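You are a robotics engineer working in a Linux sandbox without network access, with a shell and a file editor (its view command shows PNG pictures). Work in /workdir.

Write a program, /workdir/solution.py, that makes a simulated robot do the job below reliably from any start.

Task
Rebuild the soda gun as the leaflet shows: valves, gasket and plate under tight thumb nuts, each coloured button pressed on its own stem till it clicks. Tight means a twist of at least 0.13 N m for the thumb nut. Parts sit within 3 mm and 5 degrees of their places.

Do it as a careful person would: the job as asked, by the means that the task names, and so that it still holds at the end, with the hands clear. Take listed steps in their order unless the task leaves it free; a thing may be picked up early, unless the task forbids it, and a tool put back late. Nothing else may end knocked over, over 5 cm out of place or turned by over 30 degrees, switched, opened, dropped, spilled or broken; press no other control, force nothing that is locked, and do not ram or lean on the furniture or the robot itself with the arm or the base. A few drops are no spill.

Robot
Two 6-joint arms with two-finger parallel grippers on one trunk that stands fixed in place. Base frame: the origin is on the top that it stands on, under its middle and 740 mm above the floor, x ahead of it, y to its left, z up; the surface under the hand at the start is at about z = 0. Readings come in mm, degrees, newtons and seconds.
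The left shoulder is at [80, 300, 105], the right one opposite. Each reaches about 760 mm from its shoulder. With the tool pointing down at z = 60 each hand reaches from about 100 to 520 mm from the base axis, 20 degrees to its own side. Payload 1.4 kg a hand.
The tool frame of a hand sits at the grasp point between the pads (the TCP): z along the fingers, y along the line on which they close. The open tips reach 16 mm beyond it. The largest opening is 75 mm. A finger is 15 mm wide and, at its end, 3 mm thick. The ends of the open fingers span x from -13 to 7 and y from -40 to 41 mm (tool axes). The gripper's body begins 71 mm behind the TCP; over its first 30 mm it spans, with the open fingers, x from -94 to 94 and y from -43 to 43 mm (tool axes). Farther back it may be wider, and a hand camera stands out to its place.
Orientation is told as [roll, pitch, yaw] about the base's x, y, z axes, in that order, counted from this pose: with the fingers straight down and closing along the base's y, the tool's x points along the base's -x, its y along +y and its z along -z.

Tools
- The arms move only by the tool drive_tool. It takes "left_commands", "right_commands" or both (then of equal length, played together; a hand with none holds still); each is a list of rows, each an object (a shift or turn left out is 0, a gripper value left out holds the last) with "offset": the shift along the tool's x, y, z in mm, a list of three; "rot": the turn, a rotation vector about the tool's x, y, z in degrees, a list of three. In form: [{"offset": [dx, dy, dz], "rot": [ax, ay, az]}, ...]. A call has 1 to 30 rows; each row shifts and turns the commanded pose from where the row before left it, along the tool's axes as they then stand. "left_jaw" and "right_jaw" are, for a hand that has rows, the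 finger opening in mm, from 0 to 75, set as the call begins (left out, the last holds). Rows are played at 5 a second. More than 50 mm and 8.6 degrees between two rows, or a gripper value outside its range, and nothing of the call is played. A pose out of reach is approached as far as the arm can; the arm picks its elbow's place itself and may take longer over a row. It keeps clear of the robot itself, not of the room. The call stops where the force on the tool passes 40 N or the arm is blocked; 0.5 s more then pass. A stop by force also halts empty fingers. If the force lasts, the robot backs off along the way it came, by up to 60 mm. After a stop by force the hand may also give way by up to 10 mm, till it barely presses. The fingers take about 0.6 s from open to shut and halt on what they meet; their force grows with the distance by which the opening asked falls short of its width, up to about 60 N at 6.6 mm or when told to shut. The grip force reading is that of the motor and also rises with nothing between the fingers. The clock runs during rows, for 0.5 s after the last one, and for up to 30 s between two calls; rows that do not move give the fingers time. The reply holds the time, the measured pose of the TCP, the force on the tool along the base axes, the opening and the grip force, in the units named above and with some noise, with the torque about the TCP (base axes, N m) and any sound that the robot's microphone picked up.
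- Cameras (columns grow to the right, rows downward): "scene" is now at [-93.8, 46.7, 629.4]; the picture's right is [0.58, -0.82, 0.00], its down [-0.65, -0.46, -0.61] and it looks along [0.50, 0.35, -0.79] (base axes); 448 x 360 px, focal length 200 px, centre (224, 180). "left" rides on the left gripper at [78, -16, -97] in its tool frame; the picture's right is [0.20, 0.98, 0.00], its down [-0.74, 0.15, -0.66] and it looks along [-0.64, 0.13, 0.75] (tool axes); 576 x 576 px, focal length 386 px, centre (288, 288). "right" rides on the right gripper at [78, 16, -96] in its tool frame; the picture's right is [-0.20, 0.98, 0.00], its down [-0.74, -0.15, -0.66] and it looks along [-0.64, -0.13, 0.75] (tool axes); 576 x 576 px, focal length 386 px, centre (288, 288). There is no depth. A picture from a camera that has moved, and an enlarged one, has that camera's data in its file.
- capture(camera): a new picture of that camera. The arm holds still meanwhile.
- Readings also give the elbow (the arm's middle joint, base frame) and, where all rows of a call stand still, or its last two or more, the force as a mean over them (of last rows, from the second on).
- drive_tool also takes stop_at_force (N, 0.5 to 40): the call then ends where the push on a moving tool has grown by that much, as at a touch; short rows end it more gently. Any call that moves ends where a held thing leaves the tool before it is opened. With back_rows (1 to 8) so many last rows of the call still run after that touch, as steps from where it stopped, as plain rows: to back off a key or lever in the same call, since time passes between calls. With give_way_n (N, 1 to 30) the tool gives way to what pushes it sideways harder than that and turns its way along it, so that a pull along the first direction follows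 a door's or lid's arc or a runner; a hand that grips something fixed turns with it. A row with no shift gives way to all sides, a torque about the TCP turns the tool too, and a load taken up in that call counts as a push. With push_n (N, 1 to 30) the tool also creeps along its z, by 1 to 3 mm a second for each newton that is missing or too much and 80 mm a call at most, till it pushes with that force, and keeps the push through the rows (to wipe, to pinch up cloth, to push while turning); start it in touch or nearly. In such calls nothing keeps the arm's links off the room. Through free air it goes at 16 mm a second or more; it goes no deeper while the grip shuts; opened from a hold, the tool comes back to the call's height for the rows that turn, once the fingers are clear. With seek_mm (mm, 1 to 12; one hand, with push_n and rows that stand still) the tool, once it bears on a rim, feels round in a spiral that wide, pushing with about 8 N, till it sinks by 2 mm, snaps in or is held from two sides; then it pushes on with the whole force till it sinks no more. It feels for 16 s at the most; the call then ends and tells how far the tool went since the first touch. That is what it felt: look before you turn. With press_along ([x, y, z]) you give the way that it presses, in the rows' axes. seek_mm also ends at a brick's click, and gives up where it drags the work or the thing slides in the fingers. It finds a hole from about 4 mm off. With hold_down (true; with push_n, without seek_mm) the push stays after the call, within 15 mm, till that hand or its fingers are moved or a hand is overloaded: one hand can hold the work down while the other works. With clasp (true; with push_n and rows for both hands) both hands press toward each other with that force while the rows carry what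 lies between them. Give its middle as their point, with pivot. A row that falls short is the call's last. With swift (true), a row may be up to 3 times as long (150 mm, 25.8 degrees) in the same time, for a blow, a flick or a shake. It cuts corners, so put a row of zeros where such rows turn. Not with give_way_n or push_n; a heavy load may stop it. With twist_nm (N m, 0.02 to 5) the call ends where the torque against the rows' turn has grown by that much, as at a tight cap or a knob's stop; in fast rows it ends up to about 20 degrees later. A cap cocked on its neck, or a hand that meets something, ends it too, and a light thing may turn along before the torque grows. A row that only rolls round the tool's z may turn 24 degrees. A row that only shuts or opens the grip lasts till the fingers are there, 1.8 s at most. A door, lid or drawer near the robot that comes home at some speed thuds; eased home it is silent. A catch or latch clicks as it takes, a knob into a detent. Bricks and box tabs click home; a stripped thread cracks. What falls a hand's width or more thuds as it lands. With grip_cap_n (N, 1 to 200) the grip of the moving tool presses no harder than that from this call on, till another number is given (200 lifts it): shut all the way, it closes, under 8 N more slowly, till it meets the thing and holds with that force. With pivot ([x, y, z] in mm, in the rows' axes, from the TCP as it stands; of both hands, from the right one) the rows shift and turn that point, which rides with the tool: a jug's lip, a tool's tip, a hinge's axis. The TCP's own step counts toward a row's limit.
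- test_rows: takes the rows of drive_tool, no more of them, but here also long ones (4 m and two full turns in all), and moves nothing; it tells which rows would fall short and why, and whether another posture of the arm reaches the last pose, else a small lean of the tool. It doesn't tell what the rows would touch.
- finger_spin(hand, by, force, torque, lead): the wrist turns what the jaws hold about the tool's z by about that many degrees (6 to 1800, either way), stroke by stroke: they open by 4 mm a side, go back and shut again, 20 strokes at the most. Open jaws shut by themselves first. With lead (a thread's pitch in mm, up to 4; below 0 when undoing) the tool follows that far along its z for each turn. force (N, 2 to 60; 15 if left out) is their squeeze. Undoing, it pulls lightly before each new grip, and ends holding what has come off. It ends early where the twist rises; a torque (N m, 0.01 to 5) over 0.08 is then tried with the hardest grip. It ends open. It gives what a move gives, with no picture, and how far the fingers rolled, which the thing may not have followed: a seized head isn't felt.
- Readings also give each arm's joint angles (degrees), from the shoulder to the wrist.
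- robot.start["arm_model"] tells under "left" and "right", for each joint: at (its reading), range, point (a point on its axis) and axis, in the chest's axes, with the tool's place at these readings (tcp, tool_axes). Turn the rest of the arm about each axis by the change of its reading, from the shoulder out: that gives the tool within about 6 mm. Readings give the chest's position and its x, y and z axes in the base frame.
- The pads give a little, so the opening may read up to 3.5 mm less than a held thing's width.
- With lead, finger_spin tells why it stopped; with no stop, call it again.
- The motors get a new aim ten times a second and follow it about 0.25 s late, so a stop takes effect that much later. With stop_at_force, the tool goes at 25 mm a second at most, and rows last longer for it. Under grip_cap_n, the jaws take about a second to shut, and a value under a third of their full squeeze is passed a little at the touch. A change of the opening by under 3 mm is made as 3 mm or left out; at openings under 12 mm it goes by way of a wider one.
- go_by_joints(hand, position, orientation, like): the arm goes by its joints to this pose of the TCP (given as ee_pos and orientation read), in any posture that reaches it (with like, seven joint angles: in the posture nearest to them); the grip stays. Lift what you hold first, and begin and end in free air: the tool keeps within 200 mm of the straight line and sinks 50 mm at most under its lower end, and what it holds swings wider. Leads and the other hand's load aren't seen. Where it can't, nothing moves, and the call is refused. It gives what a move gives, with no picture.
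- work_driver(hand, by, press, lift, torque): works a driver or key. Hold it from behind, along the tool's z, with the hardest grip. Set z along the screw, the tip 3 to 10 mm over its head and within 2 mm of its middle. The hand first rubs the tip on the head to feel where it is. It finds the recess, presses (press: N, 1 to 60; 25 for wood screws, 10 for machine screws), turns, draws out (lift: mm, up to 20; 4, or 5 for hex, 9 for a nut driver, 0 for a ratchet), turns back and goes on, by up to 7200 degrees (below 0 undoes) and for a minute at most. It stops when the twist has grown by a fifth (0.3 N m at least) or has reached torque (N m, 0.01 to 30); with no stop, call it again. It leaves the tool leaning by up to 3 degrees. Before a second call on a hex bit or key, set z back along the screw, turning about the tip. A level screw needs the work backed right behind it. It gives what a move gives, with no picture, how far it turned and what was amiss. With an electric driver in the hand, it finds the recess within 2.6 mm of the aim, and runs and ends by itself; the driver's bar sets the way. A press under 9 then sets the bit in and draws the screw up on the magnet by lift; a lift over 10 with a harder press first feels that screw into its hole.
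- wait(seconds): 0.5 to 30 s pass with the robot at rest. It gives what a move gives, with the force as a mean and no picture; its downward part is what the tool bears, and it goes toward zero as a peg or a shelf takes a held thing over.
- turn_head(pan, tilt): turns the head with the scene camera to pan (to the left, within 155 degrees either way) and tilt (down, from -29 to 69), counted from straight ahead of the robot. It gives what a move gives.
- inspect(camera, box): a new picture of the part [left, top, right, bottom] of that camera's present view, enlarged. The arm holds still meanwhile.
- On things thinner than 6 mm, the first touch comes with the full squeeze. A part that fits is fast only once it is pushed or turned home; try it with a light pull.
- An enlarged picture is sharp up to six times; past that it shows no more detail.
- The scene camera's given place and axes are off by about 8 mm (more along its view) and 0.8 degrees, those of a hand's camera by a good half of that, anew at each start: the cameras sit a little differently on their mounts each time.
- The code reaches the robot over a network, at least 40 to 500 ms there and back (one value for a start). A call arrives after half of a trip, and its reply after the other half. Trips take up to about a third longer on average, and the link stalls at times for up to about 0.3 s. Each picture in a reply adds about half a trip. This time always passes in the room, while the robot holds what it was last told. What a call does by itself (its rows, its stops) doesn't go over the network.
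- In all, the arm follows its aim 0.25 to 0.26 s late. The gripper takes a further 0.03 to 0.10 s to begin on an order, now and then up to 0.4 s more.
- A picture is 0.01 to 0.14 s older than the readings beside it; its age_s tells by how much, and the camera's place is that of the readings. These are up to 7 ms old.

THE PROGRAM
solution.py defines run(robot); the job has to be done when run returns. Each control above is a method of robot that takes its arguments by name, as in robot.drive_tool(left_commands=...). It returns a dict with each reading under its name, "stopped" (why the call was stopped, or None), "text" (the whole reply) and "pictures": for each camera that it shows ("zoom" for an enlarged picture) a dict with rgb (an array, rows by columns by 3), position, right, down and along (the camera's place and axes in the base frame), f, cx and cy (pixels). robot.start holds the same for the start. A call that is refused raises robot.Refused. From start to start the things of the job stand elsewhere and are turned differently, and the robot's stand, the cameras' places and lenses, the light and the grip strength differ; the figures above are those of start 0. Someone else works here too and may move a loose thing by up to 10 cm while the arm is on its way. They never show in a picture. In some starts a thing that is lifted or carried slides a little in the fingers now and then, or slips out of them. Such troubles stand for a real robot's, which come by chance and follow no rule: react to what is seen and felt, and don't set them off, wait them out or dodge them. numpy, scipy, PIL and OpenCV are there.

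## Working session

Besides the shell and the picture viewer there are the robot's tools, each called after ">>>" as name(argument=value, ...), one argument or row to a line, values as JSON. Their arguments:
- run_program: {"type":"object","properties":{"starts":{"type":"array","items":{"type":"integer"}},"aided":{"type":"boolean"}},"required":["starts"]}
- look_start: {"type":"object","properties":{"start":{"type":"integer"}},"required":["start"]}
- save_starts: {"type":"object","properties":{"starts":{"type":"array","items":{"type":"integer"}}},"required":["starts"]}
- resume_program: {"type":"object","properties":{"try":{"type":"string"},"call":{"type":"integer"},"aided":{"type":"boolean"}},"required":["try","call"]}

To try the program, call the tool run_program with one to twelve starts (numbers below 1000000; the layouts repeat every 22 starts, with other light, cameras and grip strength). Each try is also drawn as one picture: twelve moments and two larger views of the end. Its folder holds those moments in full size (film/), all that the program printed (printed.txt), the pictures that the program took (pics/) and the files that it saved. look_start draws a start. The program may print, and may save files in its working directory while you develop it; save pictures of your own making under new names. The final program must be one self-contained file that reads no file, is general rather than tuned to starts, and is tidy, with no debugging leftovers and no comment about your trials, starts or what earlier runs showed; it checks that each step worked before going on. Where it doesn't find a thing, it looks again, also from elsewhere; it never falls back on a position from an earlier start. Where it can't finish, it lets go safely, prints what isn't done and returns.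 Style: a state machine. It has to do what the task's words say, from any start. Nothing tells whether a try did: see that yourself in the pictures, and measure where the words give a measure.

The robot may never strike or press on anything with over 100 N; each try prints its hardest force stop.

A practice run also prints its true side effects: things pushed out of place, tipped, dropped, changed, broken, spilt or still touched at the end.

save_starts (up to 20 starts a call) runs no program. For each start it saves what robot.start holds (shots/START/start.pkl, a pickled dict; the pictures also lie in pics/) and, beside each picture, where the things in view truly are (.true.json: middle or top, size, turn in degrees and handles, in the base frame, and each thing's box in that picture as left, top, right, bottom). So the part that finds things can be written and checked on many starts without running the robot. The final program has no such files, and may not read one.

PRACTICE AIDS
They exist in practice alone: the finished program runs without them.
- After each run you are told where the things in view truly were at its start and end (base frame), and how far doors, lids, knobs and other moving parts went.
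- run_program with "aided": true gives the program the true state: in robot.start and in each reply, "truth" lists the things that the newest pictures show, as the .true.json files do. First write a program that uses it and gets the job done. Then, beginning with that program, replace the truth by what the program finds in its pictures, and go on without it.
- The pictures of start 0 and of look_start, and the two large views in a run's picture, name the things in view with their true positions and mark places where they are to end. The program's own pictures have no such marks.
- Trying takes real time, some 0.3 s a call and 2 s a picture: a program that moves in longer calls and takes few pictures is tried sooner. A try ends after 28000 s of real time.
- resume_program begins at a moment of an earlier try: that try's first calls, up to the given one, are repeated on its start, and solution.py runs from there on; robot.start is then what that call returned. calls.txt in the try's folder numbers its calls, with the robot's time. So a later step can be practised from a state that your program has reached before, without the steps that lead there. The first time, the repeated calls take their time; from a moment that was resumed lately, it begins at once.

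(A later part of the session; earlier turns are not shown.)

```bash
cd /workdir; cat src/h_job.py
```

```text
# --------------------------------------------------------------------------------------- job

class Job:
    """The state machine. Each state is a method that does one step and returns the next state."""

    SETBACKS = 14
    # Where to aim, ahead and to the left of the measured place, at first and after each miss.
    OFFSETS = [(-0.2, 0), (-1, 0), (0.5, 0), (-2, 0), (1.5, 0), (0, 1.5), (0, -1.5), (3, 0)]
    STROKES = 30
    TIGHT_NM = 0.3

    def __init__(self, robot):
        self.robot = robot
        self.hand = Hand(robot)
        self.bench = Bench(self.hand)
        self.planner, self.scout = Planner(self.bench), Scout(self.bench)
        self.seat = self.part = self.grasp = self.hold = self.goal = self.way_out = None
        self.last_place, self.tour, self.regauged = None, None, False
        self.setbacks = self.misses = 0

    def run(self, state):
        while state is not None:
            try:
                state = state()
            except (Trouble, self.robot.Refused) as trouble:
                state = self.setback(trouble)

    @property
    def held(self):
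        """The part where the hand now holds it."""
        return replace(self.part, pose=self.hand.pose @ self.hold)

    @property
    def load(self):
        """The corners of the held part in the tool's frame, or None."""
        return None if self.hold is None else carried(self.hold, self.part.shape.corners())

    # States that find the work.

    def survey(self):
        """Calibrates the arm, and finds the gun and the parts."""
        views = self.bench.calibrate()
        self.bench.furnish(views)
        self.scout.take_stock(views)
        self.scout.sight_gun()
        return self.choose

    def choose(self):
        """Takes up the leaflet's first step that is not done, and picks a part for it."""
        seat = next((seat for seat in self.bench.seats if not seat.done), None)
        if seat is None:
            return self.finish
        if seat is not self.seat:
            self.seat, self.setbacks, self.tour = seat, 0, None
            self.last_place = seat.pose[:3, 3] if self.last_place is None else self.last_place
        parts = self.bench.parts_for(seat)
        if not parts:
            return self.search
        self.part = parts[0]
        return self.check if seat.bears(self.part) else self.approach

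    def search(self):
        """Looks from one more place for a part that is not where it was, or has not been seen yet."""
        if self.tour is None:
            self.tour = self.scout.tour(self.last_place)
        if not self.tour:
            print(f"No {self.seat.kind} is to be found.")
            return self.finish
        self.scout.scan(self.seat, *self.tour.pop(0))
        return self.choose

    # States that fetch a part.

    def approach(self):
        """Chooses a grasp and goes to where the part is well seen. After three failures, seeks another."""
        self.part.attempts += 1
        if self.part.attempts > 3:
            self.lose(self.part)
            return self.choose
        self.grasp = self.planner.taking(self.part, self.seat, whim=1.5 * self.setbacks)
        self.bench.travel(self.planner.vantage(self.part, self.grasp),
                          left_jaw=self.grasp.opening if self.grasp else 30)
        return self.aim

    def aim(self):
        """Looks whether the part is still there, and whether the grasp still suits it."""
        planned = self.grasp
        self.scout.glance(self.part)
        seen = self.scout.confirm(self.part)
        if seen is None:
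            self.lose(self.part)
            raise Trouble(f"the {self.seat.kind} is not where it was")
        if planned is None:
            raise Trouble(f"there is no way to take the {self.seat.kind}")
        self.part, self.grasp = seen, replace(planned, part=seen)
        change = inverse(planned.pose) @ self.grasp.pose
        room = self.bench.room(self.grasp.back(seen.shape.grip.overhang), planned.opening,
                               self.bench.solids(without=seen))
        if (seen.kind != self.seat.kind or room < -0.7 or length(change[:3, 3]) > 10
                or length(turn_of(change[:3, :3])) > 10 or abs(seen.tilt - planned.part.tilt) > 10):
            raise Trouble(f"the {self.seat.kind} calls for another grasp")
        return self.take

    def take(self):
        """Goes down, grips the part and lifts it."""
        hand, grasp, grip = self.hand, self.grasp, self.part.shape.grip
        if length((hand.pose - grasp.back(LOOK_BACK))[:3, 3]) > 20 or hand.pose[:3, 0] @ grasp.pose[:3, 0] < 0.97:
            self.bench.travel(grasp.back(LOOK_BACK))
        self.way_out = grasp.back(LOOK_BACK)
        hand.reach(grasp.back(10), within=1.0)
        hand.reach(grasp.pose, within=0.7)
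        hand.grip(grip.width, grip.force)
        self.hold = squeezed(self.part.shape, inverse(hand.pose) @ self.part.pose)
        self.misses, self.regauged, self.tour = 0, False, None
        self.bench.forget(self.part)
        hand.move(self.way_out, step=8)
        self.way_out = None
        return self.carry

    def carry(self):
        """Brings the part over its seat, if it can go on as it is held."""
        self.goal = self.planner.putting(self.part.shape, self.hold, [(0, self.seat.pose, 0)],
                                         self.bench.solids(), confirm=True)[1]
        if self.goal is None or self.misses >= len(self.OFFSETS):
            return self.put_aside
        self.hover(self.seat.depth + HOVER)
        return self.gauge

    def gauge(self):
        """Measures how the part sits in the fingers."""
        before, hold = self.hold, self.scout.gauge(self.part, self.hold, trust=0.01)
        if not self.regauged and (hold is None or self.misses >= 2):
            return self.regauge
        if hold is not None:
            self.hold = hold
        if abs(wrapped(lean_of(self.hold) - lean_of(before))) > 6 or length((self.hold - before)[:3, 3]) > 5:
            raise Trouble(f"the {self.seat.kind} has slid in the fingers")
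        return self.insert

    def regauge(self):
        """Measures that once more over the bare table, where the part shows best."""
        self.regauged = True
        self.hover_aside()
        hold = self.scout.gauge(self.part, self.hold, trust=0.002)
        if hold is None:
            return self.put_aside
        self.hold = hold
        return self.carry

    def put_aside(self):
        """Sets the part down, so that it can be taken anew."""
        self.hover_aside()
        self.hand.reach(shifted(self.goal, 8 * UP))
        self.hand.nudge(-12 * UP, step=2)
        self.last_place = self.held.middle
        self.let_go()
        self.setbacks += 1
        return self.search if self.setbacks < self.SETBACKS else self.finish

    # States that fit a part.

    def insert(self):
        """Lines the part up with its seat and lowers it, feeling whether it goes in."""
        hand, seat = self.hand, self.seat
        rim = self.scout.rim(seat, self.held)
        goal = seat.shape.nearest(self.held.pose, rim) @ inverse(self.hold)
        goal = shifted(goal, turn(UP * (bearing(goal[:3, 1]) - 90)) @ [*self.OFFSETS[self.misses], 0])
        self.way_out, hand.clicked = shifted(goal, HOVER * UP), False
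        hand.reach(shifted(goal, 3 * UP), within=0.3)
        for way, sunk in ((17, 3.5), (seat.depth - 3, seat.depth - seat.shape.grip.overhang - 4.5)):
            hand.nudge(-UP * way, step=2)
            if (goal - hand.pose)[2, 3] < sunk and not (seat.shape is BUTTON and hand.clicked):
                self.misses += 1
                raise Trouble(f"the {seat.kind} has not gone in")
        if seat.shape is BUTTON:
            return self.press
        self.let_go()
        self.bench.admit(replace(self.part, pose=seat.pose))
        return self.check

    def press(self):
        """Presses the held button on its stem till it clicks."""
        hand = self.hand
        while not hand.clicked and hand.overdrive < 50 and hand.nudge(-5 * UP, step=2):
            pass
        clicked = hand.clicked
        self.let_go()
        self.bench.admit(replace(self.part, pose=self.seat.pose))
        if not clicked:
            raise Trouble(f"the {self.seat.kind} has not clicked")
        self.seat.fast = True
        return self.check

    def check(self):
        """Looks whether the part sits on its seat, if need be from other sides."""
        bench, seat = self.bench, self.seat
        place = seat.pose[:3, 3]
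        self.part = bench.parts_for(seat)[0]
        for spin in (None, 0, -70, 70):
            if spin is not None:
                bench.travel(tool_pose(place * [1, 1, 0] + 125 * UP, bench.arm.azimuth(place) + spin), left_jaw=60)
            seen = self.scout.seated(seat)
            if seen is not None:
                break
        else:
            self.lose(self.part)
            raise Trouble(f"the {seat.kind} is not on its seat")
        bench.admit(replace(self.part, pose=seen.pose))
        if seat.shape in (NUT, BUTTON) and not seat.fast:
            return self.regrip
        seat.done = True
        print(f"The {seat.kind} is in place.")
        return self.choose

    def regrip(self):
        """Takes a nut or a button that sits loose on its seat from straight above."""
        hand, seat, grip = self.hand, self.seat, self.seat.shape.grip
        place = seat.pose[:3, 3]
        pose = tool_pose(place + UP * (grip.height + (2.5 if seat.shape is NUT else 8)),
                         self.bench.arm.azimuth(place) + (85 if seat.shape is NUT else 0))
        self.goal, self.way_out = pose, shifted(pose, 30 * UP)
        self.bench.travel(self.way_out, left_jaw=grip.width + 10)
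        hand.reach(pose)
        if seat.shape is NUT:
            return self.tighten
        hand.grip(grip.width, grip.force)
        return self.press

    def tighten(self):
        """Screws the nut down stroke by stroke, till it bears the twist asked for."""
        hand, start = self.hand, self.goal

        def stroke(angle):
            return shifted(turned(start, -UP * angle, start[:3, 3]), -4 * UP)

        def twist():
            return abs(hand.reply["left_wrist_torque"][2])

        for _ in range(self.STROKES):
            hand.grip(NUT.grip.width, 200)
            if not hand.move(stroke(170), twist_nm=0.25):
                for _ in range(7):
                    aim = hand.aim
                    hand.play([hand.joints_for(turned(aim, -4 * UP, aim[:3, 3]))] * 4)
                    self.seat.fast = twist() >= self.TIGHT_NM
                    if self.seat.fast:
                        hand.play([hand.joints] * 2)
                        self.let_go()
                        return self.check
            hand.release(NUT.grip.width + 10)
            hand.move(start)
            hand.settle(start, within=1.0)
        raise Trouble("the thumb nut does not get tight")

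    # States that deal with trouble, and the end.

    def setback(self, trouble):
        print(f"Setback: {trouble}.")
        self.setbacks += 1
        if isinstance(trouble, Slip):
            self.hold, self.last_place = None, self.hand.pose[:3, 3]
        return self.recover if self.setbacks < self.SETBACKS else self.finish

    def recover(self):
        """Backs the hand away from what it worked on, and goes on from how things now stand."""
        hand, way_out, self.way_out = self.hand, self.way_out, None
        if way_out is not None:
            hand.ease()
            if self.hold is None:
                hand.release(self.seat.shape.grip.width + 8)
            hand.move(way_out, step=8)
        elif self.setbacks > 2:
            self.bench.travel(self.bench.lookout(*HOME), self.load)
        if not self.bench.seats:
            return self.survey
        return self.choose if self.hold is None else self.carry

    def finish(self):
        """Puts down what the hand may hold, takes the hand clear and tells what is left to do."""
        steps = [self.recover] if self.hold is None else [self.recover, self.put_aside]
        for step in steps + [lambda: self.bench.travel(self.bench.lookout(*HOME), left_jaw=40)]:
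            with suppress(Trouble, self.robot.Refused):
                step()
        left = [seat.kind for seat in self.bench.seats if not seat.done] if self.bench.seats else ["everything"]
        print("Not done: " + ", ".join(left) + "." if left else "The soda gun is rebuilt.")

    # Moves that several states share.

    def hover(self, height):
        """Carries the part to that height over the goal."""
        self.bench.travel(shifted(self.goal, UP * height), self.load)

    def hover_aside(self):
        """Carries the part over a spare place, or else over the one that it was taken from."""
        solids = self.bench.solids()
        places = self.planner.spare_places(self.part, solids)
        goal = self.planner.putting(self.part.shape, self.hold, places, solids, confirm=True)[1]
        self.goal = self.grasp.pose if goal is None else goal
        self.hover(30)

    def let_go(self):
        self.hand.ease()
        self.hand.release(self.part.shape.grip.width + 8)
        self.hold = self.way_out = None
        self.hand.nudge(30 * UP, step=10, rest=1)

    def lose(self, part):
        self.last_place = part.middle
        self.bench.forget(self.part)


def run(robot):
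    job = Job(robot)
    job.run(job.survey)
```

```bash
cd /workdir; cat src/g_planner.py; cat src/d_parts.py
```

```text
# ----------------------------------------------------------------------------------- planner

LOOK_BACK = 45.0
HOVER = 14.0


def cheapest(options, *tests):
    """The least cost and its option. Each test adds to the cost, and is made only if it matters."""
    heap = [(cost, k, 0, option) for k, (cost, option) in enumerate(options)]
    heapq.heapify(heap)
    while heap:
        cost, k, stage, option = heapq.heappop(heap)
        if stage == len(tests):
            return cost, option
        cost += tests[stage](option)
        if cost < np.inf:
            heapq.heappush(heap, (cost, k, stage + 1, option))
    return np.inf, None


def squeezed(shape, hold):
    """The pose in the tool's frame that the shut jaws bring a part to."""
    point, axis = carried(hold, UP * shape.grip.height), hold[:3, 2]
    swing = np.degrees(np.cross(axis, unit(axis * [1, 0, 1])))
    return shifted(turned(hold, swing, point), point * [0, -1, 0])


def lean_of(hold):
    """By how much a held part leans when the fingers point straight down."""
    return -bearing([-hold[2, 2], hold[0, 2]])


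def holding(hold, foot, yaw, tilt=0.0):
    """The tool's pose at which the held part has its foot there, with that tilt."""
    pose = tool_pose(foot, yaw, wrapped(tilt - lean_of(hold)))
    return shifted(pose, -pose[:3, :3] @ hold[:3, 3])


@dataclass(eq=False)
class Grasp:
    """A way to take a part. The hand comes and goes upright, or slanted along its fingers.

    The yaw counts from the way that the part points, and the hand goes aside along the part,
    unless that is round and stands.
    """
    part: Part
    yaw: float
    pitch: float
    roll: float
    aside: float
    slanted: bool
    opening: float

    @cached_property
    def pose(self):
        part = self.part
        if part.shape not in ROUND:
            pose = part.pose @ tool_pose([0, self.aside, -3.5], self.yaw, self.pitch) @ frame(None, -16 * UP)
            floor = 0.0
        else:
            yaw, along = part.lying * bearing(part.pose[:3, 2]), part.lying * self.aside
            pose = (tool_pose(carried(part.pose, UP * (part.shape.grip.height - along)), yaw + self.yaw, self.pitch)
                    @ frame(turn([self.roll, 0, 0])) @ frame(None, [along - self.aside, 0, -8]))
            floor = part.solid.low[2] + 2.4
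        tips = carried(pose, np.concatenate(hand_pieces(self.opening)[4:]))[:, 2].min()
        return shifted(pose, UP * max(floor - tips, 0))

    @cached_property
    def hold(self):
        return squeezed(self.part.shape, inverse(self.pose) @ self.part.pose)

    def back(self, distance):
        return shifted(self.pose, distance * (-self.pose[:3, 2] if self.slanted else UP))


class Planner:
    """Chooses how to take a part and how to put it down."""

    def __init__(self, bench):
        self.bench, self.hand, self.arm = bench, bench.hand, bench.arm
        self.chance = np.random.default_rng(0)
        self.refusals = 0

    def awkwardness(self, pose):
        """The cost of an arm's posture."""
        joints = self.arm.joints_for(pose)
        if joints is None:
            return np.inf
        leeway = self.arm.leeway(joints)
        if leeway < 35:
            leeway = min(leeway, self.arm.leeway(self.arm.links(joints)))
        return max(10 - leeway, 0) / 4 + max(45 - joints[2], 0) / 8 if leeway > -10 else np.inf

    def tightness(self, poses, opening, solids):
        """The cost of passing near things on the way out from the first pose."""
        least = 3.0
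        for pose in poses:
            least = min(least, self.bench.room(pose, opening, solids)
                        - min(length((pose - poses[0])[:3, 3]) / 15, 4))
            if least < 0:
                return np.inf
        return 2 * (3 - least)

    def blindness(self, pose, part):
        """The cost of not seeing all of a part from a pose."""
        eye = (pose @ self.arm.mount)[:3, 3]
        share = in_sight(self.bench.solids(without=part), eye, part.axis + UP).mean()
        return 4 * (1 - share) if share > 0.4 else np.inf

    def refusal(self, above, pose):
        """No cost if the robot lets the hand go to the first pose and on to the second one.

        Near its own arm the robot is also asked about the way that the hand will truly take.
        """
        try:
            path = self.bench.route(self.hand.pose, above) + self.hand.straight(above, pose, 15)
        except Trouble:
            return np.inf
        paths = [path]
        if self.arm.leeway(path[-1]) < 45:
            paths.append(path[:-7] + [self.arm.links(joints) for joints in path[-7:]])
        self.refusals = 0 if all(map(self.hand.allows, paths)) else self.refusals + 1
        if self.refusals and self.refusals % 20 == 0:
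            raise Trouble("the robot refuses all ways from here")
        return np.inf if self.refusals else 0

    def putting(self, shape, hold, places, solids, confirm=False):
        """The cost and the tool's pose for putting a part on the best of these places.

        A place is a cost, an upright pose for the part's foot, and the part's tilt.
        """
        def above(pose, height=34):
            return shifted(pose, UP * height)

        options = []
        for cost, place, tilt in places:
            azimuth = self.arm.azimuth(place[:3, 3])
            spins = (range(-135, 136, 15) if shape in ROUND
                     else wrapped(bearing(place[:3, 0]) + np.array([-90, 90]) - azimuth))
            pitch = abs(wrapped(tilt - lean_of(hold)))
            options += [(cost + abs(spin) / 60 + max(pitch - 24, 0) / 7,
                         holding(hold, place[:3, 3], azimuth + spin, tilt)) for spin in spins if pitch < 75]
        tests = [self.awkwardness, lambda pose: self.awkwardness(above(pose)),
                 lambda pose: self.tightness([above(pose, 4 + shape.grip.overhang), above(pose)],
                                             shape.grip.width + 8, solids)]
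        if confirm:
            tests.append(lambda pose: self.refusal(above(pose), pose))
        return cheapest(options, *tests)

    def spare_places(self, part, solids):
        """Places for a part that has to be taken anew on its way: a sheet's rest, or free table."""
        if part.shape not in ROUND:
            panel = self.bench.covers[part.shape]
            return [(8, part.pose if panel.pose is None else shifted(panel.footing, 12 * UP), 0)]
        points = [self.arm.foot + radius * heading(azimuth)
                  for radius in range(170, 420, 30) for azimuth in range(-70, 71, 7)]
        rooms = [clearance(solids, point + np.outer([8, 30], UP), enough=60) for point in points]
        best = np.argsort(-np.array(rooms) + 8 * self.chance.random(len(points)))[:4]
        ways = [(8, 0, 0)] + [(cost, side * tilt, part.shape.radius)
                              for side in (-1, 1) for cost, tilt in ((20, 90), (22, 105))]
        return [(cost, frame(None, points[k] + UP * height), tilt) for k in best for cost, tilt, height in ways]

    def grasps(self, part, whim):
        """All ways to take a part, each with its cost. A whim makes for other choices."""
        azimuth = self.arm.azimuth(part.middle)
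        if part.shape not in ROUND:
            facing, ways = bearing(part.pose[:3, 0]), [(-90, 90), range(-24, 25, 8), [0], (0, -14, 14, -28, 28)]
        elif part.lying:
            asides = part.shape.grip.height * np.array([0, 0.1, 0.22, 0.42, 0.62])
            facing, ways = bearing(part.pose[:3, 2]), [(0, 180), range(-44, 45, 4), (0, -12, 12), asides]
        else:
            facing, ways = 0, [azimuth + np.arange(-135, 136, 15), range(-40, 41, 8), (0, -10, 10, -20, 20), (0, 3)]
        whims = {yaw: whim * self.chance.random() for yaw in ways[0]}
        for yaw, pitch, roll, aside, slanted, play in itertools.product(*ways, (False, True), (12, 7)):
            if pitch or roll or not slanted:
                cost = (abs(wrapped(facing + yaw - azimuth)) / 60 + abs(pitch) / 10 + abs(roll) / 4
                        + abs(aside) / 2 + slanted / 2 + (12 - play) / 4 + whims[yaw])
                yield cost, Grasp(part, yaw, pitch, roll, aside, slanted, part.shape.grip.width + play)

    def taking(self, part, seat, whim=0.0):
        """The best grasp for bringing a part to its seat, or else nearer to that; or None."""
        others = self.bench.solids(without=part)
        places, known = [(0, seat.pose, 0)] + self.spare_places(part, others), {}

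        def way_out(grasp):
            poses = [grasp.back(distance) for distance in (part.shape.grip.overhang, 15, 30, LOOK_BACK)]
            poses += [shifted(poses[-1], UP * rise) for rise in (25, 50) if poses[-1][2, 3] + rise < 130]
            load = carried(grasp.hold, part.shape.corners())
            if grasp.slanted and any(clearance(others, carried(grasp.back(distance), load)) < 0.5
                                     for distance in (4, 15, 30)):
                return np.inf
            return self.tightness(poses, grasp.opening, others + [part.solid] * (part.shape in ROUND))

        def onward(grasp):
            key = round(lean_of(grasp.hold)), *grasp.hold[:3, 3].round()
            if key not in known:
                known[key] = self.putting(part.shape, grasp.hold, places, others)[0]
            return known[key]

        return cheapest(self.grasps(part, whim), lambda grasp: self.awkwardness(grasp.pose),
                        lambda grasp: self.awkwardness(grasp.back(LOOK_BACK)),
                        lambda grasp: min(self.blindness(grasp.back(LOOK_BACK), part), 7), way_out, onward,
                        lambda grasp: self.refusal(grasp.back(LOOK_BACK), grasp.pose))[1]

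    def vantage(self, part, grasp):
        """A pose from which a part is well seen: if it can be, just short of the grasp."""
        if grasp is not None and self.blindness(grasp.back(LOOK_BACK), part) < np.inf:
            return grasp.back(LOOK_BACK)
        options = [(abs(spin) / 100 + abs(pitch) / 20 + distance / 40,
                    self.bench.facing(part.middle, spin, pitch, distance))
                   for spin, pitch, distance in itertools.product(
                       range(-120, 121, 15), range(-30, 31, 15), (66, 90, 115))]
        pose = cheapest(options, lambda pose: 3 * self.blindness(pose, part), self.awkwardness,
                        lambda pose: 3 * self.tightness([shifted(pose, -8 * UP)], 30, self.bench.solids()),
                        lambda pose: self.refusal(pose, pose))[1]
        if pose is None:
            raise Trouble(f"there is no way to see the {part.kind}")
        return pose


# ------------------------------------------------------------------------------------- parts

@dataclass
class Grip:
    """How a part is held: its width there, the height over its foot, and the force.

    The overhang is how far the fingertips may come down on what the part rests on.
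    """
    width: float
    height: float
    force: float
    overhang: float = 0.0


@dataclass(eq=False)
class Shape:
    """A round part: its outline as (radius, height) from the foot up, and the edges that show.

    The clarity is the share of these edges that a picture commonly brings out.
    """
    name: str
    outline: list
    circles: list
    sides: list
    clarity: float = 0.88
    grip: Grip = None

    @property
    def height(self):
        return self.outline[-1][1]

    @property
    def radius(self):
        return max(radius for radius, _ in self.outline)

    @property
    def frame_width(self):
        """How many mm a close picture of it should span."""
        return 45 + self.height * 0.7

    def corners(self):
        return np.array([radius * heading(angle) + UP * height
                         for radius, height in self.outline for angle in range(0, 360, 30)])

    def flipped(self, pose):
        return pose @ frame(turn([0, 180, 0]), UP * self.height)

    def nearest(self, pose, target):
        """The pose at the target that takes the least turn from this one."""
        axis = np.cross(pose[:3, 2], target[:3, 2])
        swing = unit(axis) * bearing([pose[:3, 2] @ target[:3, 2], length(axis)])
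        return frame(turn(swing) @ pose[:3, :3], target[:3, 3])

    def resting(self, middle, level, tilt, yaw=0.0):
        """The pose in which it stands (tilt 0), lies (90) or stands upside down (180) there."""
        rotation = turn(UP * yaw) @ turn([0, tilt, 0])
        height = self.radius if tilt == 90 else self.height / 2
        return frame(rotation, np.r_[middle[:2], level + height] - rotation[:, 2] * self.height / 2)

    def contains(self, points):
        radii, heights = np.transpose(self.outline)
        return length(points[..., :2]) < np.interp(points[..., 2], heights, radii, 0, 0) - 0.12

    def edges(self, pose, eye, spacing):
        """Points of the edges that are seen from the eye, and the edges' directions there."""
        eye = carried(inverse(pose), eye)
        points, directions = [], []
        for radius, height in self.circles:
            around = np.linspace(0, 2 * np.pi, int(2 * np.pi * radius / spacing) + 4, endpoint=False)
            cos, sin = np.cos(around), np.sin(around)
            points.append(np.c_[radius * cos, radius * sin, np.full(len(around), height)])
            directions.append(np.c_[-sin, cos, 0 * sin])
        for (radius, low, high), side in itertools.product(self.sides, (-1, 1)):
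            grazing = np.degrees(np.arccos(radius / max(length(eye[:2]), radius)))
            heights = np.arange(low, high, spacing)
            points.append(radius * heading(bearing(eye) + side * grazing) + heights[:, None] * UP)
            directions.append(np.tile(UP, (len(heights), 1)))
        points, directions = np.concatenate(points), np.concatenate(directions)
        steps = np.array([0.5, 1, 2, 3, 4.5, 6, 8, 11, 14, 18, 23])
        seen = ~self.contains(points[:, None] + unit(eye - points)[:, None] * steps[:, None]).any(1)
        return carried(pose, points[seen]), directions[seen] @ pose[:3, :3].T


SPOOL = Shape("valve", [(3.3, 0), (4.8, 1.6), (4.8, 19), (3.5, 19.01), (3.5, 35.6), (2.3, 37)],
              [(3.3, -0.3), (4.8, 1.4), (4.95, 4.9), (4.85, 6.35), (4.95, 13.9), (4.85, 15.35), (4.8, 19.05),
               (3.5, 19.2), (3.5, 35.6), (2.3, 37)], [(4.8, 1.6, 19), (3.5, 19, 35.6)],
              0.63, Grip(7, 31, 40))
BUTTON = Shape("button", [(7.5, 0), (7.5, 13), (6.5, 14)],
               [(3.7, 0), (7.5, 0), (7.5, 13), (6.5, 14)], [(7.5, 0, 13)], grip=Grip(15, 10.5, 50))
NUT = Shape("thumb nut", [(8, 0), (8, 3), (7, 5), (7, 7), (10, 8), (10, 19), (9, 20)],
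            [(2.8, 0), (8, 0), (8, 3), (9, 20), (2.8, 20)], [(10.1, 8, 19)],
            grip=Grip(20, 15, 40))
ROUND = [SPOOL, BUTTON, NUT]
# What the parts go into or onto, each told from its top.
BORE = Shape("bore", [(0, -0.01), (0, 0)], [(5.3, 0)], [])
HOLE = Shape("hole", [(0, -0.01), (0, 0)], [(4.5, 0)], [])
STEM = Shape("stem", [(3.5, -11), (3.5, -1.4), (2.3, 0)], [(3.5, -1.4), (2.3, 0)], [(3.5, -10, -1.4)], 0.7)
STUD = Shape("stud", [(2.5, -13), (2.5, -1.5), (1.5, 0)], [(2.5, -1.5), (1.5, 0)], [(2.5, -12, -1.5)], 0.7)


@dataclass(eq=False)
class Pattern:
    """Round marks at the places of the bores, which are found and fitted as one thing."""
    mark: Shape
    height: float = 0.0
    clarity: float = 0.8

    def edges(self, pose, eye, spacing):
        edges = [self.mark.edges(pose @ frame(None, place + UP * self.height), eye, spacing)
                 for place in BORES]
        return tuple(map(np.concatenate, zip(*edges)))


@dataclass(eq=False)
class Sheet(Pattern):
    """The gasket or the plate. Its own y runs along it."""
    name: str = ""
    grip: Grip = None
    frame_width = 150

    def corners(self):
        return surface(box((-28.5, 28.5), (-89, 89), (0, self.height)), 15)

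    def nearest(self, pose, target):
        return target @ flat_frame(0, 0, 0 if pose[:3, 0] @ target[:3, 0] > 0 else 180)

    def edges(self, pose, eye, spacing):
        points, directions = super().edges(pose, eye, spacing)
        sides = carried(pose, box((-28.5, 28.5), np.arange(-56, 56, 1.5 * spacing), [self.height]))
        return np.r_[points, sides], np.r_[directions, np.tile(pose[:3, 1], (len(sides), 1))]


GASKET = Sheet(HOLE, 2.5, 0.7, "gasket", Grip(57, 1.2, 15, 5))
PLATE = Sheet(HOLE, 4.0, 0.7, "plate", Grip(57, 2, 45, 5))

# The buttons' hue, saturation and brightness beside the table, and how these vary with the light.
COLOURS = {"white": ((0, 0.02, 1.65), (200, 0.05, 0.22)), "yellow": ((49, 0.65, 1.6), (5, 0.17, 0.3)),
           "green": ((137, 0.55, 1.0), (15, 0.17, 0.25)), "brown": ((8, 0.28, 0.72), (20, 0.13, 0.13)),
           "purple": ((269, 0.52, 1.17), (9, 0.12, 0.2)), "orange": ((24, 0.74, 1.6), (5, 0.15, 0.22)),
           "blue": ((222, 0.66, 1.35), (7, 0.14, 0.25)), "red": ((357, 0.62, 1.33), (6, 0.16, 0.2))}
TABLE_BLUE = np.array([0.7, 0.83, 1.0])

# The finger's outline, from its tip up: z, the x of its two edges, and its thickness.
FINGER = [(14.5, -5, 5.5, 3), (9, -10, 7, 4), (-2, -19, 7.5, 6), (-13, -30, 7.5, 7.5),
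          (-32, -46, 8, 14), (-44, -64, 9, 18), (-55, -94, 10, 21), (-71, -94, 10, 21)]
# Rack, wrist and camera, in the tool's frame.
HAND_BLOCKS = [box((-94, 13), (-45, 45), (-101, -71)), box((-82, -6), (-38, 38), (-240, -101)),
               box((58, 112), (-42, 12), (-135, -108)), box((72, 96), (-40, 10), (-108, -83))]


def hand_pieces(opening):
    """The corners of the hand's convex pieces, in the tool's frame."""
    pieces = list(HAND_BLOCKS)
    for side, ends in itertools.product((-1, 1), zip(FINGER, FINGER[1:])):
        pieces.append(np.array([[x, side * (opening / 2 + y), z] for z, far, near, thickness in ends
                                for x in (far, near) for y in (0, thickness)]))
    return pieces


def surface(corners, spacing):
    """Points on the faces of a piece with eight corners."""
    grid = corners.reshape(2, 2, 2, 3)
    for axis in range(3):
        ends = np.moveaxis(grid, axis, 0)
        grid = np.linspace(*ends, int(np.ceil(length(ends[1] - ends[0]).max() / spacing)) + 1, axis=axis)
    outer = np.ones(grid.shape[:3], bool)
    outer[1:-1, 1:-1, 1:-1] = False
    return grid[outer]


@cache
def hand_points(opening):
    """Points all over the hand, and the room that each of them should have."""
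    points = np.concatenate([surface(piece, 2.5 + length(piece.mean(axis=0)) / 13)
                             for piece in hand_pieces(opening)])
    return points, 0.4 + length(points - [0, 0, 8]) / 25


def paint(view, pieces, margin):
    """The pixels that convex pieces cover, with a margin in mm."""
    mask = np.zeros(view.rgb.shape[:2], np.uint8)
    for corners in pieces:
        ends = np.array(list(itertools.combinations(corners, 2)))
        points = np.linspace(ends[:, 0], ends[:, 1], 12).reshape(-1, 3)
        points = points[(points - view.eye) @ view.camera[:3, 2] > 15]
        if len(points) > 2:
            hull = cv2.convexHull(np.clip(view.pixels(points), -2e4, 2e4).astype(np.int32))
            cv2.fillConvexPoly(mask, hull, 1)
            cv2.polylines(mask, [hull], True, 1, int(2 * margin * view.scale(points).min()) + 1)
    return mask > 0


def agreement(layers, normals):
    """How well the picture's edges agree with these normals, for each trial of the last axes."""
    doubled = np.c_[normals[:, 0] ** 2 - normals[:, 1] ** 2, 2 * normals.prod(axis=1)]
    weights = length(doubled)
    return (np.tensordot(doubled.astype(np.float32), layers[:, :2], 2)
            / np.maximum(np.tensordot(weights, layers[:, 2], 1),
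                         max(0.7 * weights.sum(), 0.2 * len(weights))))


def best_of(findings):
    return max(findings, key=lambda finding: finding[1])


class Edges:
    """Finds and fits parts by the edges in a picture, wherever the hand doesn't cover it."""

    def __init__(self, view, solids=()):
        self.view, self.solids = view, list(solids)
        hand = [carried(view.tool, piece) for piece in hand_pieces(view.opening)[4:]]
        hand.append(carried(view.tool, hand_pieces(0)[0]))
        self.free = ~paint(view, hand, 0.7 if view.focal > 800 else 1.5)
        tones = self.tones()
        across, down = (cv2.Sobel(tones, -1, *order) / 8 for order in ((1, 0), (0, 1)))
        self.grain = 2.5 * np.sqrt(np.median((across ** 2 + down ** 2).sum(2))) + 0.01
        xx, yy, xy = (cv2.GaussianBlur(product.sum(2), (0, 0), 0.6)
                      for product in (across ** 2, down ** 2, across * down))
        field = np.dstack([xx - yy, 2 * xy]) * (self.free / (xx + yy + self.grain ** 2))[..., None]
        self.layers = np.dstack([field, self.free]).astype(np.float32)

    def tones(self):
        return cv2.GaussianBlur(np.sqrt(self.view.rgb.astype(np.float32) + 4), (0, 0),
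                                0.7 + self.view.focal / 3000)

    def busyness(self):
        """How much each pixel's surroundings show edges of more than one direction."""
        strength = length(self.layers[..., :2])
        strong = self.layers[..., :2] * (strength ** 2)[..., None]
        width = 6 * self.view.focal / 386
        return (cv2.GaussianBlur(strength ** 3, (0, 0), width)
                - length(cv2.GaussianBlur(strong, (0, 0), width)))

    def outline(self, shape, pose):
        """Points of a part's edges, their pixels, and the edges' normals, as long as they show."""
        spacing = max(0.6, 1.3 / self.view.scale(pose[:3, 3]))
        points, directions = shape.edges(pose, self.view.eye, spacing)
        pixels = self.view.pixels(points)
        along = (self.view.pixels(points + 0.01 * directions) - pixels) * 100 / self.view.scale(pose[:3, 3])
        along *= in_sight(self.solids, self.view.eye, points + 0.5 * UP)[:, None] + 1e-6
        return points, pixels, along[:, ::-1] * [1, -1]

    def search(self, shape, pose, reach):
        """Slides a part over its level by up to that many mm. Gives the best pose and its score."""
        view = self.view
        _, pixels, normals = self.outline(shape, pose)
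        middle = carried(pose, UP * shape.height / 2)
        stride = max(1, int(view.scale(middle) / 4))
        half = int(reach * view.scale(middle) / stride) * stride
        pixels = np.clip(np.rint(pixels), -half - 1, np.add(view.rgb.shape[1::-1], half)).astype(int)
        corner = pixels.min(axis=0) - half
        patch = cv2.warpAffine(self.layers, np.c_[np.eye(2), -corner],
                               (pixels.max(axis=0) + half + 1 - corner).tolist(), flags=cv2.INTER_NEAREST)
        windows = sliding_window_view(patch, (2 * half + 1,) * 2, axis=(0, 1))[..., ::stride, ::stride]
        columns, rows = (pixels - corner - half).T
        scores = agreement(windows[rows, columns], normals) / shape.clarity
        slide = np.array(np.unravel_index(scores.argmax(), scores.shape))[::-1] * stride - half
        shift = view.on_level(view.pixels(middle) + slide, middle[2]) - middle
        return shifted(pose, shift), float(scores.max())

    def try_shifts(self, shape, pose, shifts):
        """The best of the poses that these shifts lead to, and its score."""
        points, _, normals = self.outline(shape, pose)
        pixels = self.view.pixels(points[:, None] + shifts)
        layers = sample(self.layers, pixels) * self.view.inside(pixels)[..., None]
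        scores = agreement(layers.swapaxes(1, 2), normals) / shape.clarity
        return shifted(pose, shifts[scores.argmax()]), float(scores.max())

    def fit(self, shape, pose, spread, axes=None):
        """Refines a part's pose. The spread tells how far it may shift and turn along the axes."""
        view, axes = self.view, np.eye(3) if axes is None else axes
        middle = carried(pose, UP * shape.height / 2)
        scale, change, tones = view.scale(middle), np.zeros(6), self.tones()

        def moved(by):
            return shifted(turned(pose, axes @ by[3:], middle), axes @ by[:3])

        for reach in (0.7, 0.5, 0.35, 0.25, 0.25):
            points, pixels, normals = self.outline(shape, moved(change))
            shares, normals = length(normals), unit(normals)
            steps = np.linspace(-1, 1, 21) * max(reach * scale, 2)
            places = pixels[:, None] + normals[:, None] * steps[:, None]
            ahead, behind = (sample(tones, places + k * normals[:, None]) for k in (0.5, -0.5))
            slopes = length(ahead - behind)
            nearness = np.exp(-0.5 * (steps / steps[-1]) ** 2 * (reach > 0.3))
            offsets = peak_places(slopes * nearness, steps)
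            strength = slopes.max(1) ** 2 / (slopes.max(1) ** 2 + (2 * self.grain) ** 2)
            usable = view.inside(pixels) & (sample(self.free, places).min(1) > 0.99)
            weights = usable * shares * strength * (np.abs(offsets) < 0.9 * steps[-1])
            own = carried(inverse(moved(change)), points)
            slope = np.transpose([((view.pixels(carried(moved(change + 0.01 * step), own)) - pixels)
                                   * normals).sum(1) / 0.01 for step in np.eye(6)])
            step, tolerance = np.zeros(6), max(0.07 * scale, 0.35)
            for width in (4, 2, 1):
                trust = weights / (1 + ((offsets - slope @ step) / tolerance / width) ** 2)
                trust /= (2 * tolerance) ** 2
                step = np.linalg.solve(slope.T @ (slope * trust[:, None]) + np.diag(1 / np.square(spread)),
                                       slope.T @ (trust * offsets) - change / np.square(spread))
            change += step
        return moved(change), self.search(shape, moved(change), 0)[1]

    def locate(self, shape, poses, reach, spread):
        """The refined pose and the score of the one among these poses that fits best."""
        return self.fit(shape, best_of(self.search(shape, pose, reach) for pose in poses)[0], spread)


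def colour_gap(colour, name):
    """How ill a colour that is told as red, green and blue goes with a name."""
    mean, spread = COLOURS[name]
    gap = wrapped(cv2.cvtColor(np.float32([[colour]]), cv2.COLOR_RGB2HSV)[0, 0] - mean)
    return np.sum((gap / spread) ** 2 + 2 * np.log(spread))


@dataclass(eq=False)
class Part:
    """A part where it was last seen, or where it was put. Its pose is that of its foot."""
    shape: Shape
    pose: np.ndarray
    score: float = 1.0
    colour: np.ndarray = None
    attempts: int = 0

    @property
    def kind(self):
        if self.shape is not BUTTON or self.colour is None:
            return self.shape.name
        return min(COLOURS, key=lambda name: colour_gap(self.colour, name)) + " button"

    @property
    def middle(self):
        return carried(self.pose, UP * self.shape.height / 2)

    @property
    def axis(self):
        """Points along its axis."""
        return carried(self.pose, np.outer(np.linspace(0.05, 0.95, 7) * self.shape.height, UP))

    @property
    def tilt(self):
        return np.degrees(np.arccos(np.clip(self.pose[2, 2], -1, 1)))

    @property
    def lying(self):
        return 45 < self.tilt < 135

    @cached_property
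    def solid(self):
        return Solid(carried(self.pose, self.shape.corners()))


@dataclass(eq=False)
class Seat:
    """Where a part belongs, with the pose that it rests in there.

    On its way down, the part's foot meets the mark at the depth above that pose.
    """
    kind: str
    shape: Shape
    pose: np.ndarray
    depth: float
    mark: Shape = None
    fast: bool = False
    done: bool = False

    @property
    def rim(self):
        return shifted(self.pose, UP * self.depth)

    def bears(self, part):
        offset = (part.pose - self.pose)[:3, 3]
        return part.shape is self.shape and length(offset * [1, 1, 0.45]) < 3.2 and part.tilt < 12
```

```bash
cd /workdir; cat src/a_geometry.py src/b_arm.py
```

```text
"""Rebuilds the soda gun with the left arm: valves, gasket, plate, thumb nuts and buttons.

Lengths are in mm, angles in degrees and poses are 4 x 4 matrices. The arm's readings are some
millimetres and degrees off, so the program first calibrates arm and hand camera on the holes of
the gun, the gasket and the plate. All places are then told in that calibrated frame, in which
the table is the plane z = 0.
"""
import heapq
import itertools
from contextlib import suppress
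from dataclasses import dataclass, replace
from functools import cache, cached_property

import cv2
import numpy as np
from numpy.lib.stride_tricks import sliding_window_view
from scipy import ndimage
from scipy.optimize import least_squares
from scipy.spatial import ConvexHull
from scipy.spatial.transform import Rotation

# ---------------------------------------------------------------------------------- geometry

UP = np.array([0.0, 0.0, 1.0])
FINGERS_DOWN = np.diag([-1.0, 1.0, -1.0])


def turn(vector):
    """The rotation matrix of a rotation vector."""
    return cv2.Rodrigues(np.radians(np.array(vector, float)))[0]


def turn_of(rotation):
    """The rotation vector of a rotation matrix."""
    return Rotation.from_matrix(rotation).as_rotvec(degrees=True)


def frame(rotation=None, origin=(0, 0, 0)):
    pose = np.eye(4)
    pose[:3, 3] = origin
    if rotation is not None:
        pose[:3, :3] = rotation
    return pose


def flat_frame(x, y, yaw, z=0.0):
    return frame(turn(UP * yaw), (x, y, z))


def inverse(pose):
    return frame(pose[:3, :3].T, -pose[:3, :3].T @ pose[:3, 3])


def carried(pose, points):
    """Points of the pose's frame, told in the frame that the pose is told in."""
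    return np.asarray(points, float) @ pose[:3, :3].T + pose[:3, 3]


def shifted(pose, offset):
    return frame(pose[:3, :3], pose[:3, 3] + offset)


def turned(pose, vector, pivot):
    rotation = turn(vector)
    return frame(rotation @ pose[:3, :3], pivot + rotation @ (pose[:3, 3] - pivot))


def tool_pose(point, yaw, pitch=0.0):
    """A pose of the tool. A negative pitch swings the fingers away from the camera's side."""
    return frame(turn(UP * yaw) @ turn([0, pitch, 0]) @ FINGERS_DOWN, point)


def bearing(vector):
    return np.degrees(np.arctan2(vector[1], vector[0]))


def heading(angle):
    return np.array([np.cos(np.radians(angle)), np.sin(np.radians(angle)), 0.0])


def wrapped(angle, period=360):
    return (angle + period / 2) % period - period / 2


def length(vectors):
    return np.linalg.norm(vectors, axis=-1)


def unit(vectors):
    return vectors / (length(vectors)[..., None] + 1e-12)


def box(*spans):
    """The corners of a box with these spans along x, y and z."""
    return np.array(list(itertools.product(*spans)), float)


def loft(*sections):
    """The corners of a body with these cross sections: y, half the width, bottom and top."""
    return np.concatenate([box((-half, half), [y], (low, high)) for y, half, low, high in sections])


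class Solid:
    """A convex obstacle."""

    def __init__(self, corners):
        self.corners = corners
        self.planes = np.unique(ConvexHull(corners).equations.round(5), axis=0)
        self.low, self.high = corners.min(axis=0), corners.max(axis=0)

    def distance(self, points):
        return (points @ self.planes[:, :3].T + self.planes[:, 3]).max(axis=-1)

    def hides(self, eye, points):
        """For each point, whether the solid lies between it and the eye."""
        here, there = (np.atleast_2d(p) @ self.planes[:, :3].T + self.planes[:, 3] for p in (points, eye))
        crossing = here / (here - there + 1e-9)
        enter = np.where(here > 0, np.where(there > 0, 2, crossing), 0).max(axis=1)
        return enter < np.where((here <= 0) & (there > 0), crossing, 1).min(axis=1)


def clearance(solids, points, margins=0.0, enough=12.0):
    """The least room that the points have beyond their margins, as far as it matters."""
    margins = np.broadcast_to(margins, len(points))
    low, high = (points - margins[:, None]).T, (points + margins[:, None]).T
    lowest, highest, least = low.min(axis=1), high.max(axis=1), enough
    for solid in solids:
        if np.all(lowest < solid.high + enough) and np.all(highest > solid.low - enough):
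            near = low[2] < solid.high[2] + enough
            least = min(least, (solid.distance(points[near]) - margins[near]).min())
    return least


def in_sight(solids, eye, points):
    """For each point, whether the eye sees it past the solids."""
    points = np.atleast_2d(points)
    low, high = np.minimum(points.min(axis=0), eye), np.maximum(points.max(axis=0), eye)
    seen = np.ones(len(points), bool)
    for solid in solids:
        if (low < solid.high).all() and (high > solid.low).all():
            seen &= ~solid.hides(eye, points)
    return seen


class Trouble(Exception):
    """A step has not worked."""


class Slip(Trouble):
    """What the hand held is no longer in it."""


# --------------------------------------------------------------------------------------- arm

class Arm:
    """The left arm's kinematics, and the errors that lie between its readings and the truth."""

    JOINTS = [0, 1, 3, 4, 5, 6]
    PLAY_WIDTH = 0.12
    STRAIGHTEST = 28
    AHEAD = np.array([0, 26, 76, 79, 90, 0])
    # Each group of errors: what to expect, and how far off that may be.
    ERRORS = {
        "mount shift": ([0, 0, 0], [4, 4, 5]),
        "mount turn": ([0, 0, 0], [0.5, 0.5, 0.5]),
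        "offset": ([0, 0, 0, 0, 0, 0], [0.01, 0.6, 0.6, 3, 2, 2]),
        "sag": ([0, 0.11, 0.24, 0.17, 0.47, 0], [0.01, 0.08, 0.1, 0.1, 0.2, 0.01]),
        "play": ([0.12, 0, 0, 0, 0.05, 0.03], [0.05, 0.02, 0.02, 0.02, 0.04, 0.04]),
        "base tilt": ([0, 0], [0.5, 0.8]),
        "base height": ([0], [10]),
    }

    def __init__(self, start):
        model = start["arm_model"]["left"]
        chest = frame(np.array(start["chest axes"]).T, start["chest position"])
        self.home = np.array(model["at"])[self.JOINTS]
        self.limits = np.array(model["range"], float)[self.JOINTS]
        self.points = carried(chest, model["point"])[self.JOINTS]
        self.axes = unit(np.array(model["axis"])[self.JOINTS] @ chest[:3, :3].T)
        self.tool = chest @ frame(turn(turn_of(np.array(model["tool_axes"]).T)), model["tcp"])
        self.foot = self.points[0] * [1, 1, 0]
        self.given_mount = inverse(read_pose(start)) @ camera_pose(start["pictures"]["left"])
        self.expected, self.spread = (
            np.concatenate([group[k] for group in self.ERRORS.values()]) for k in (0, 1))
        self.set_errors(self.expected)

    def set_errors(self, values):
        self.values = np.array(values, float)
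        ends = np.cumsum([len(group[0]) for group in self.ERRORS.values()])
        self.error = error = dict(zip(self.ERRORS, np.split(self.values, ends[:-1])))
        self.mount = shifted(turned(self.given_mount, error["mount turn"], self.given_mount[:3, 3]),
                             error["mount shift"])
        self.base = shifted(turned(frame(), [*error["base tilt"], 0], self.foot),
                            UP * error["base height"])
        # The pictures leave open where the whole scene lies: the reading straight ahead settles it.
        self.base[:2, 3] += (self.pose(self.AHEAD) - self.true_pose(self.AHEAD, 0))[:2, 3]

    def chain(self, joints):
        """The tool's pose, and a point and the axis of each joint."""
        pose, points, axes = frame(), [], []
        for point, axis, angle in zip(self.points, self.axes, joints - self.home):
            points.append(carried(pose, point))
            axes.append(pose[:3, :3] @ axis)
            rotation = turn(axis * angle)
            pose = pose @ frame(rotation, point - rotation @ point)
        return pose @ self.tool, np.array(points), np.array(axes)

    def pose(self, joints):
        return self.chain(joints)[0]

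    def azimuth(self, point):
        return bearing(point - self.foot)

    def solve(self, pose):
        """The joint angles that give the pose, or None if it is too far away."""
        azimuth = self.azimuth(carried(pose, [-44, 0, -131]))
        spin = wrapped(bearing(pose[:3, 1]) - 90 - azimuth)
        joints = np.array([-azimuth, 26, 90, 60, 90, spin])
        for _ in range(25):
            now, points, axes = self.chain(joints)
            miss = np.r_[pose[:3, 3] - now[:3, 3], turn_of(pose[:3, :3] @ now[:3, :3].T)]
            if np.abs(miss).max() < 2e-3:
                return joints
            slope = np.vstack([np.radians(np.cross(axes, now[:3, 3] - points).T), axes.T])
            step = np.linalg.solve(slope.T @ slope + 1e-3 * np.eye(6), slope.T @ miss)
            joints = joints + step * min(1, 25 / np.abs(step).max())
        return None

    def bend(self, joints, slack):
        """By how much the links stand off the motors' readings."""
        tool, points, axes = self.chain(joints)
        hand = carried(tool, [0, 0, -110])
        weights = [hand, 0.45 * points[2] + 0.25 * points[3] + 0.3 * hand,
                   (points[3] + hand) / 2, hand, hand, points[5]]
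        levers = np.sum(np.cross(weights - points, -UP) * axes, axis=1) / 100
        return self.error["offset"] + self.error["sag"] * levers - self.error["play"] * slack

    def true_pose(self, joints, slack):
        return self.base @ self.pose(joints + self.bend(joints, slack))

    def links(self, joints):
        """The angles that the links truly stand at, erring by 3 mm towards the arm's foot."""
        pose = self.true_pose(joints, 0)
        links = self.solve(shifted(pose, -3 * heading(self.azimuth(pose[:3, 3]))))
        return joints if links is None else links

    def joints_for(self, pose, slack=0.0, margin=2.0):
        """The readings at which the tool truly has that pose, or None if it is out of reach."""
        links = self.solve(inverse(self.base) @ pose)
        if links is None:
            return None
        joints = links - self.bend(links - self.error["offset"], slack)
        inside = (joints > self.limits[:, 0] + margin) & (joints < self.limits[:, 1] - margin)
        return joints if inside.all() and joints[2] > self.STRAIGHTEST + 3 * margin else None

    def leeway(self, joints):
        """About how far the hand is from where the robot would stop it short of its own arm."""
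        pose, points, _ = self.chain(joints)
        skin, gaps = carried(pose, hand_points(20)[0][::12]), []
        for start, end, radius in ((points[1], points[2], 40), (self.foot, self.foot + 100 * UP, 62)):
            shares = np.clip((skin - start) @ (end - start) / length(end - start) ** 2, 0, 1)
            gaps.append(length(skin - start - np.outer(shares, end - start)).min() - radius)
        return min(gaps)

    def within_reach(self, pose):
        """The pose, with the fingers swung outward as far as the reach demands."""
        across = np.cross(heading(self.azimuth(pose[:3, 3])), UP)
        for lean in range(0, 60, 3):
            leaning = turned(pose, across * lean, pose[:3, 3])
            if self.joints_for(leaning) is not None:
                return leaning
        raise Trouble("a place is out of reach")


def read_pose(reply):
    rotation = Rotation.from_euler("xyz", reply["left_orientation"], degrees=True).as_matrix()
    return frame(rotation @ FINGERS_DOWN, reply["left_ee_pos"])


def camera_pose(picture):
    axes = np.array([picture["right"], picture["down"], picture["along"]]).T
    return frame(turn(turn_of(axes)), picture["position"])


def row_between(start, goal):
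    step = inverse(start) @ goal
    return {"offset": step[:3, 3].tolist(), "rot": turn_of(step[:3, :3]).tolist()}


class Hand:
    """Moves the left hand to true poses and takes its camera's pictures."""

    ROW_SHIFT, ROW_TURN, ROWS = 45.0, 8.0, 30

    def __init__(self, robot):
        self.robot = robot
        self.arm = Arm(robot.start)
        self.reply = robot.start
        self.joints = self.arm.solve(read_pose(robot.start))
        self.command = self.joints
        self.slack = np.zeros(6)
        self.droop = 0.0
        self.held_width = None
        self.clicked = False

    @property
    def pose(self):
        return self.arm.true_pose(self.joints, self.slack)

    @property
    def aim(self):
        return self.arm.true_pose(self.command, self.slack)

    @property
    def opening(self):
        return self.reply["left_opening"]

    @property
    def overdrive(self):
        """How far the aim lies below what the hand bears on. Each mm presses by about 0.6 N."""
        return (self.pose - self.aim)[2, 3] + self.droop

    def update(self, reading):
        joints = self.arm.solve(reading)
        self.slack = np.clip(self.slack + (joints - self.joints) / Arm.PLAY_WIDTH, -1, 1)
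        self.joints = joints

    def note(self, reply, command=None):
        """Takes in a reply. Without a command, the robot is taken to aim where it stands."""
        self.reply = reply
        self.update(read_pose(reply))
        self.command = self.joints if command is None else command
        self.clicked |= any(sound in str(reply.get("heard")) for sound in ("snap", "click"))
        if self.held_width and (self.opening < self.held_width / 2 or "left the tool" in reply["text"]):
            self.held_width = None
            raise Slip("a part has slipped out of the hand")

    def rows(self, path):
        """The rows that lead through these joint angles, each with the angles that it ends at."""
        rows, start = [], self.command
        for goal in path:
            for count in itertools.count(1):
                stages = np.linspace(start, goal, count + 1)
                poses = [self.arm.pose(joints) for joints in stages]
                leg = [row_between(a, b) for a, b in zip(poses, poses[1:])]
                if all(length(row["offset"]) < self.ROW_SHIFT and length(row["rot"]) < self.ROW_TURN
                       for row in leg):
                    break
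            rows += zip(leg, stages[1:])
            start = goal
        return rows

    def play(self, path, **options):
        """Drives through these joint angles. Tells whether it got to the end."""
        rows = self.rows(path)
        for first in range(0, len(rows), self.ROWS):
            batch = rows[first:first + self.ROWS]
            reply = self.robot.drive_tool(left_commands=[row for row, _ in batch], **options)
            cut = bool(reply["stopped"]) or "out of reach" in reply["text"]
            self.note(reply, None if cut else batch[-1][1])
            if cut:
                return False
        return True

    def joints_for(self, pose):
        joints = self.arm.joints_for(pose, self.slack, margin=0.3)
        if joints is None:
            raise Trouble("a place is out of reach")
        return joints

    def straight(self, start, goal, step):
        """The joint angles along a straight line."""
        shift = goal[:3, 3] - start[:3, 3]
        swing = turn_of(goal[:3, :3] @ start[:3, :3].T)
        count = int(max(1, np.ceil(length(shift) / step), np.ceil(length(swing) / 7)))
        return [self.joints_for(shifted(turned(start, swing * part, start[:3, 3]), shift * part))
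                for part in np.arange(1, count + 1) / count]

    def allows(self, path):
        """Whether the robot would drive through these joint angles without meeting itself."""
        picks = np.unique(np.linspace(0, len(path) - 1, self.ROWS).round().astype(int))
        poses = [self.arm.pose(joints) for joints in [self.command] + [path[k] for k in picks]]
        rows = [row_between(a, b) for a, b in zip(poses, poses[1:])]
        return "fall short" not in self.robot.test_rows(left_commands=rows)["text"]

    def fly(self, path, **options):
        """Drives through free air, where the arm comes to rest near the place that it aims at."""
        if not self.play(path + path[-1:], **options):
            raise Trouble("the arm was held up on its way")
        if length((self.arm.pose(self.command) - self.arm.pose(self.joints))[:3, 3]) > 8:
            self.command = self.joints

    def settle(self, goal, within=0.3):
        """Makes up for the softness and friction of the joints, in free air."""
        made_up = np.zeros(3)
        for attempt in range(8):
            miss = (goal - self.pose)[:3, 3]
            if length(miss * [1, 1, 0.5]) < within * (1 + attempt / 4):
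                break
            made_up += miss
            if length(made_up) > 15 or not self.play([self.command + self.joints_for(goal) - self.joints] * 2):
                raise Trouble("something is in the hand's way")
        self.droop = (self.aim - self.pose)[2, 3]

    def nudge(self, shift, step=4.0, rest=2, **options):
        """Shifts the aim, also beyond what the hand can follow."""
        path = self.straight(self.aim, shifted(self.aim, shift), step)
        return self.play(path + path[-1:] * rest, **options)

    def ease(self):
        """Takes the aim back to the hand's height, so that it no longer presses."""
        self.nudge(UP * max(self.overdrive, 0), step=8)

    def move(self, goal, step=20.0, rest=1, **options):
        """Shifts the aim by the way from the hand to the goal. Tells whether nothing stopped it."""
        path = [joints + self.command - self.joints for joints in self.straight(self.pose, goal, step)]
        return self.play(path + path[-1:] * rest, **options)

    def reach(self, goal, within=0.6):
        """Goes straight and slowly to a pose in free air, and comes to rest there."""
        if not self.move(goal, step=max(length((goal - self.pose)[:3, 3]) / 4, 4)):
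            raise Trouble("the arm was held up on its way")
        self.settle(goal, within)

    def grip(self, width, force):
        self.play([self.command] * (6 + int(width / 15)), left_jaw=0, grip_cap_n=force)
        if not -3.6 < self.opening - width < 3.5:
            raise Trouble("the jaws have not caught the part")
        self.held_width, self.clicked = width, False

    def release(self, opening):
        self.held_width = None
        self.play([self.command] * 3, left_jaw=opening)

    def look(self, point=None, width=None):
        """A picture; given a point, an enlarged one of that many mm around it."""
        if point is None:
            picture = self.robot.capture(camera="left")["pictures"]["left"]
        else:
            whole = self.robot.start["pictures"]["left"]
            size = whole["rgb"].shape[1::-1]
            seen = carried(inverse(self.pose @ self.arm.mount), point)
            half = np.clip(whole["f"] * width / 2 / max(seen[2], 1), min(size) / 12, min(size) / 2)
            middle = seen[:2] / max(seen[2], 1) * whole["f"] + [whole["cx"], whole["cy"]]
            middle = np.clip(middle, half, np.subtract(size, half))
            corner = np.floor(middle - half).astype(int).tolist()
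            box = corner + [value + int(2 * half) for value in corner]
            picture = self.robot.inspect(camera="left", box=box)["pictures"]["zoom"]
        self.update(camera_pose(picture) @ inverse(self.arm.given_mount))
        return View(picture, self.arm, self.joints, self.slack, self.opening)
```

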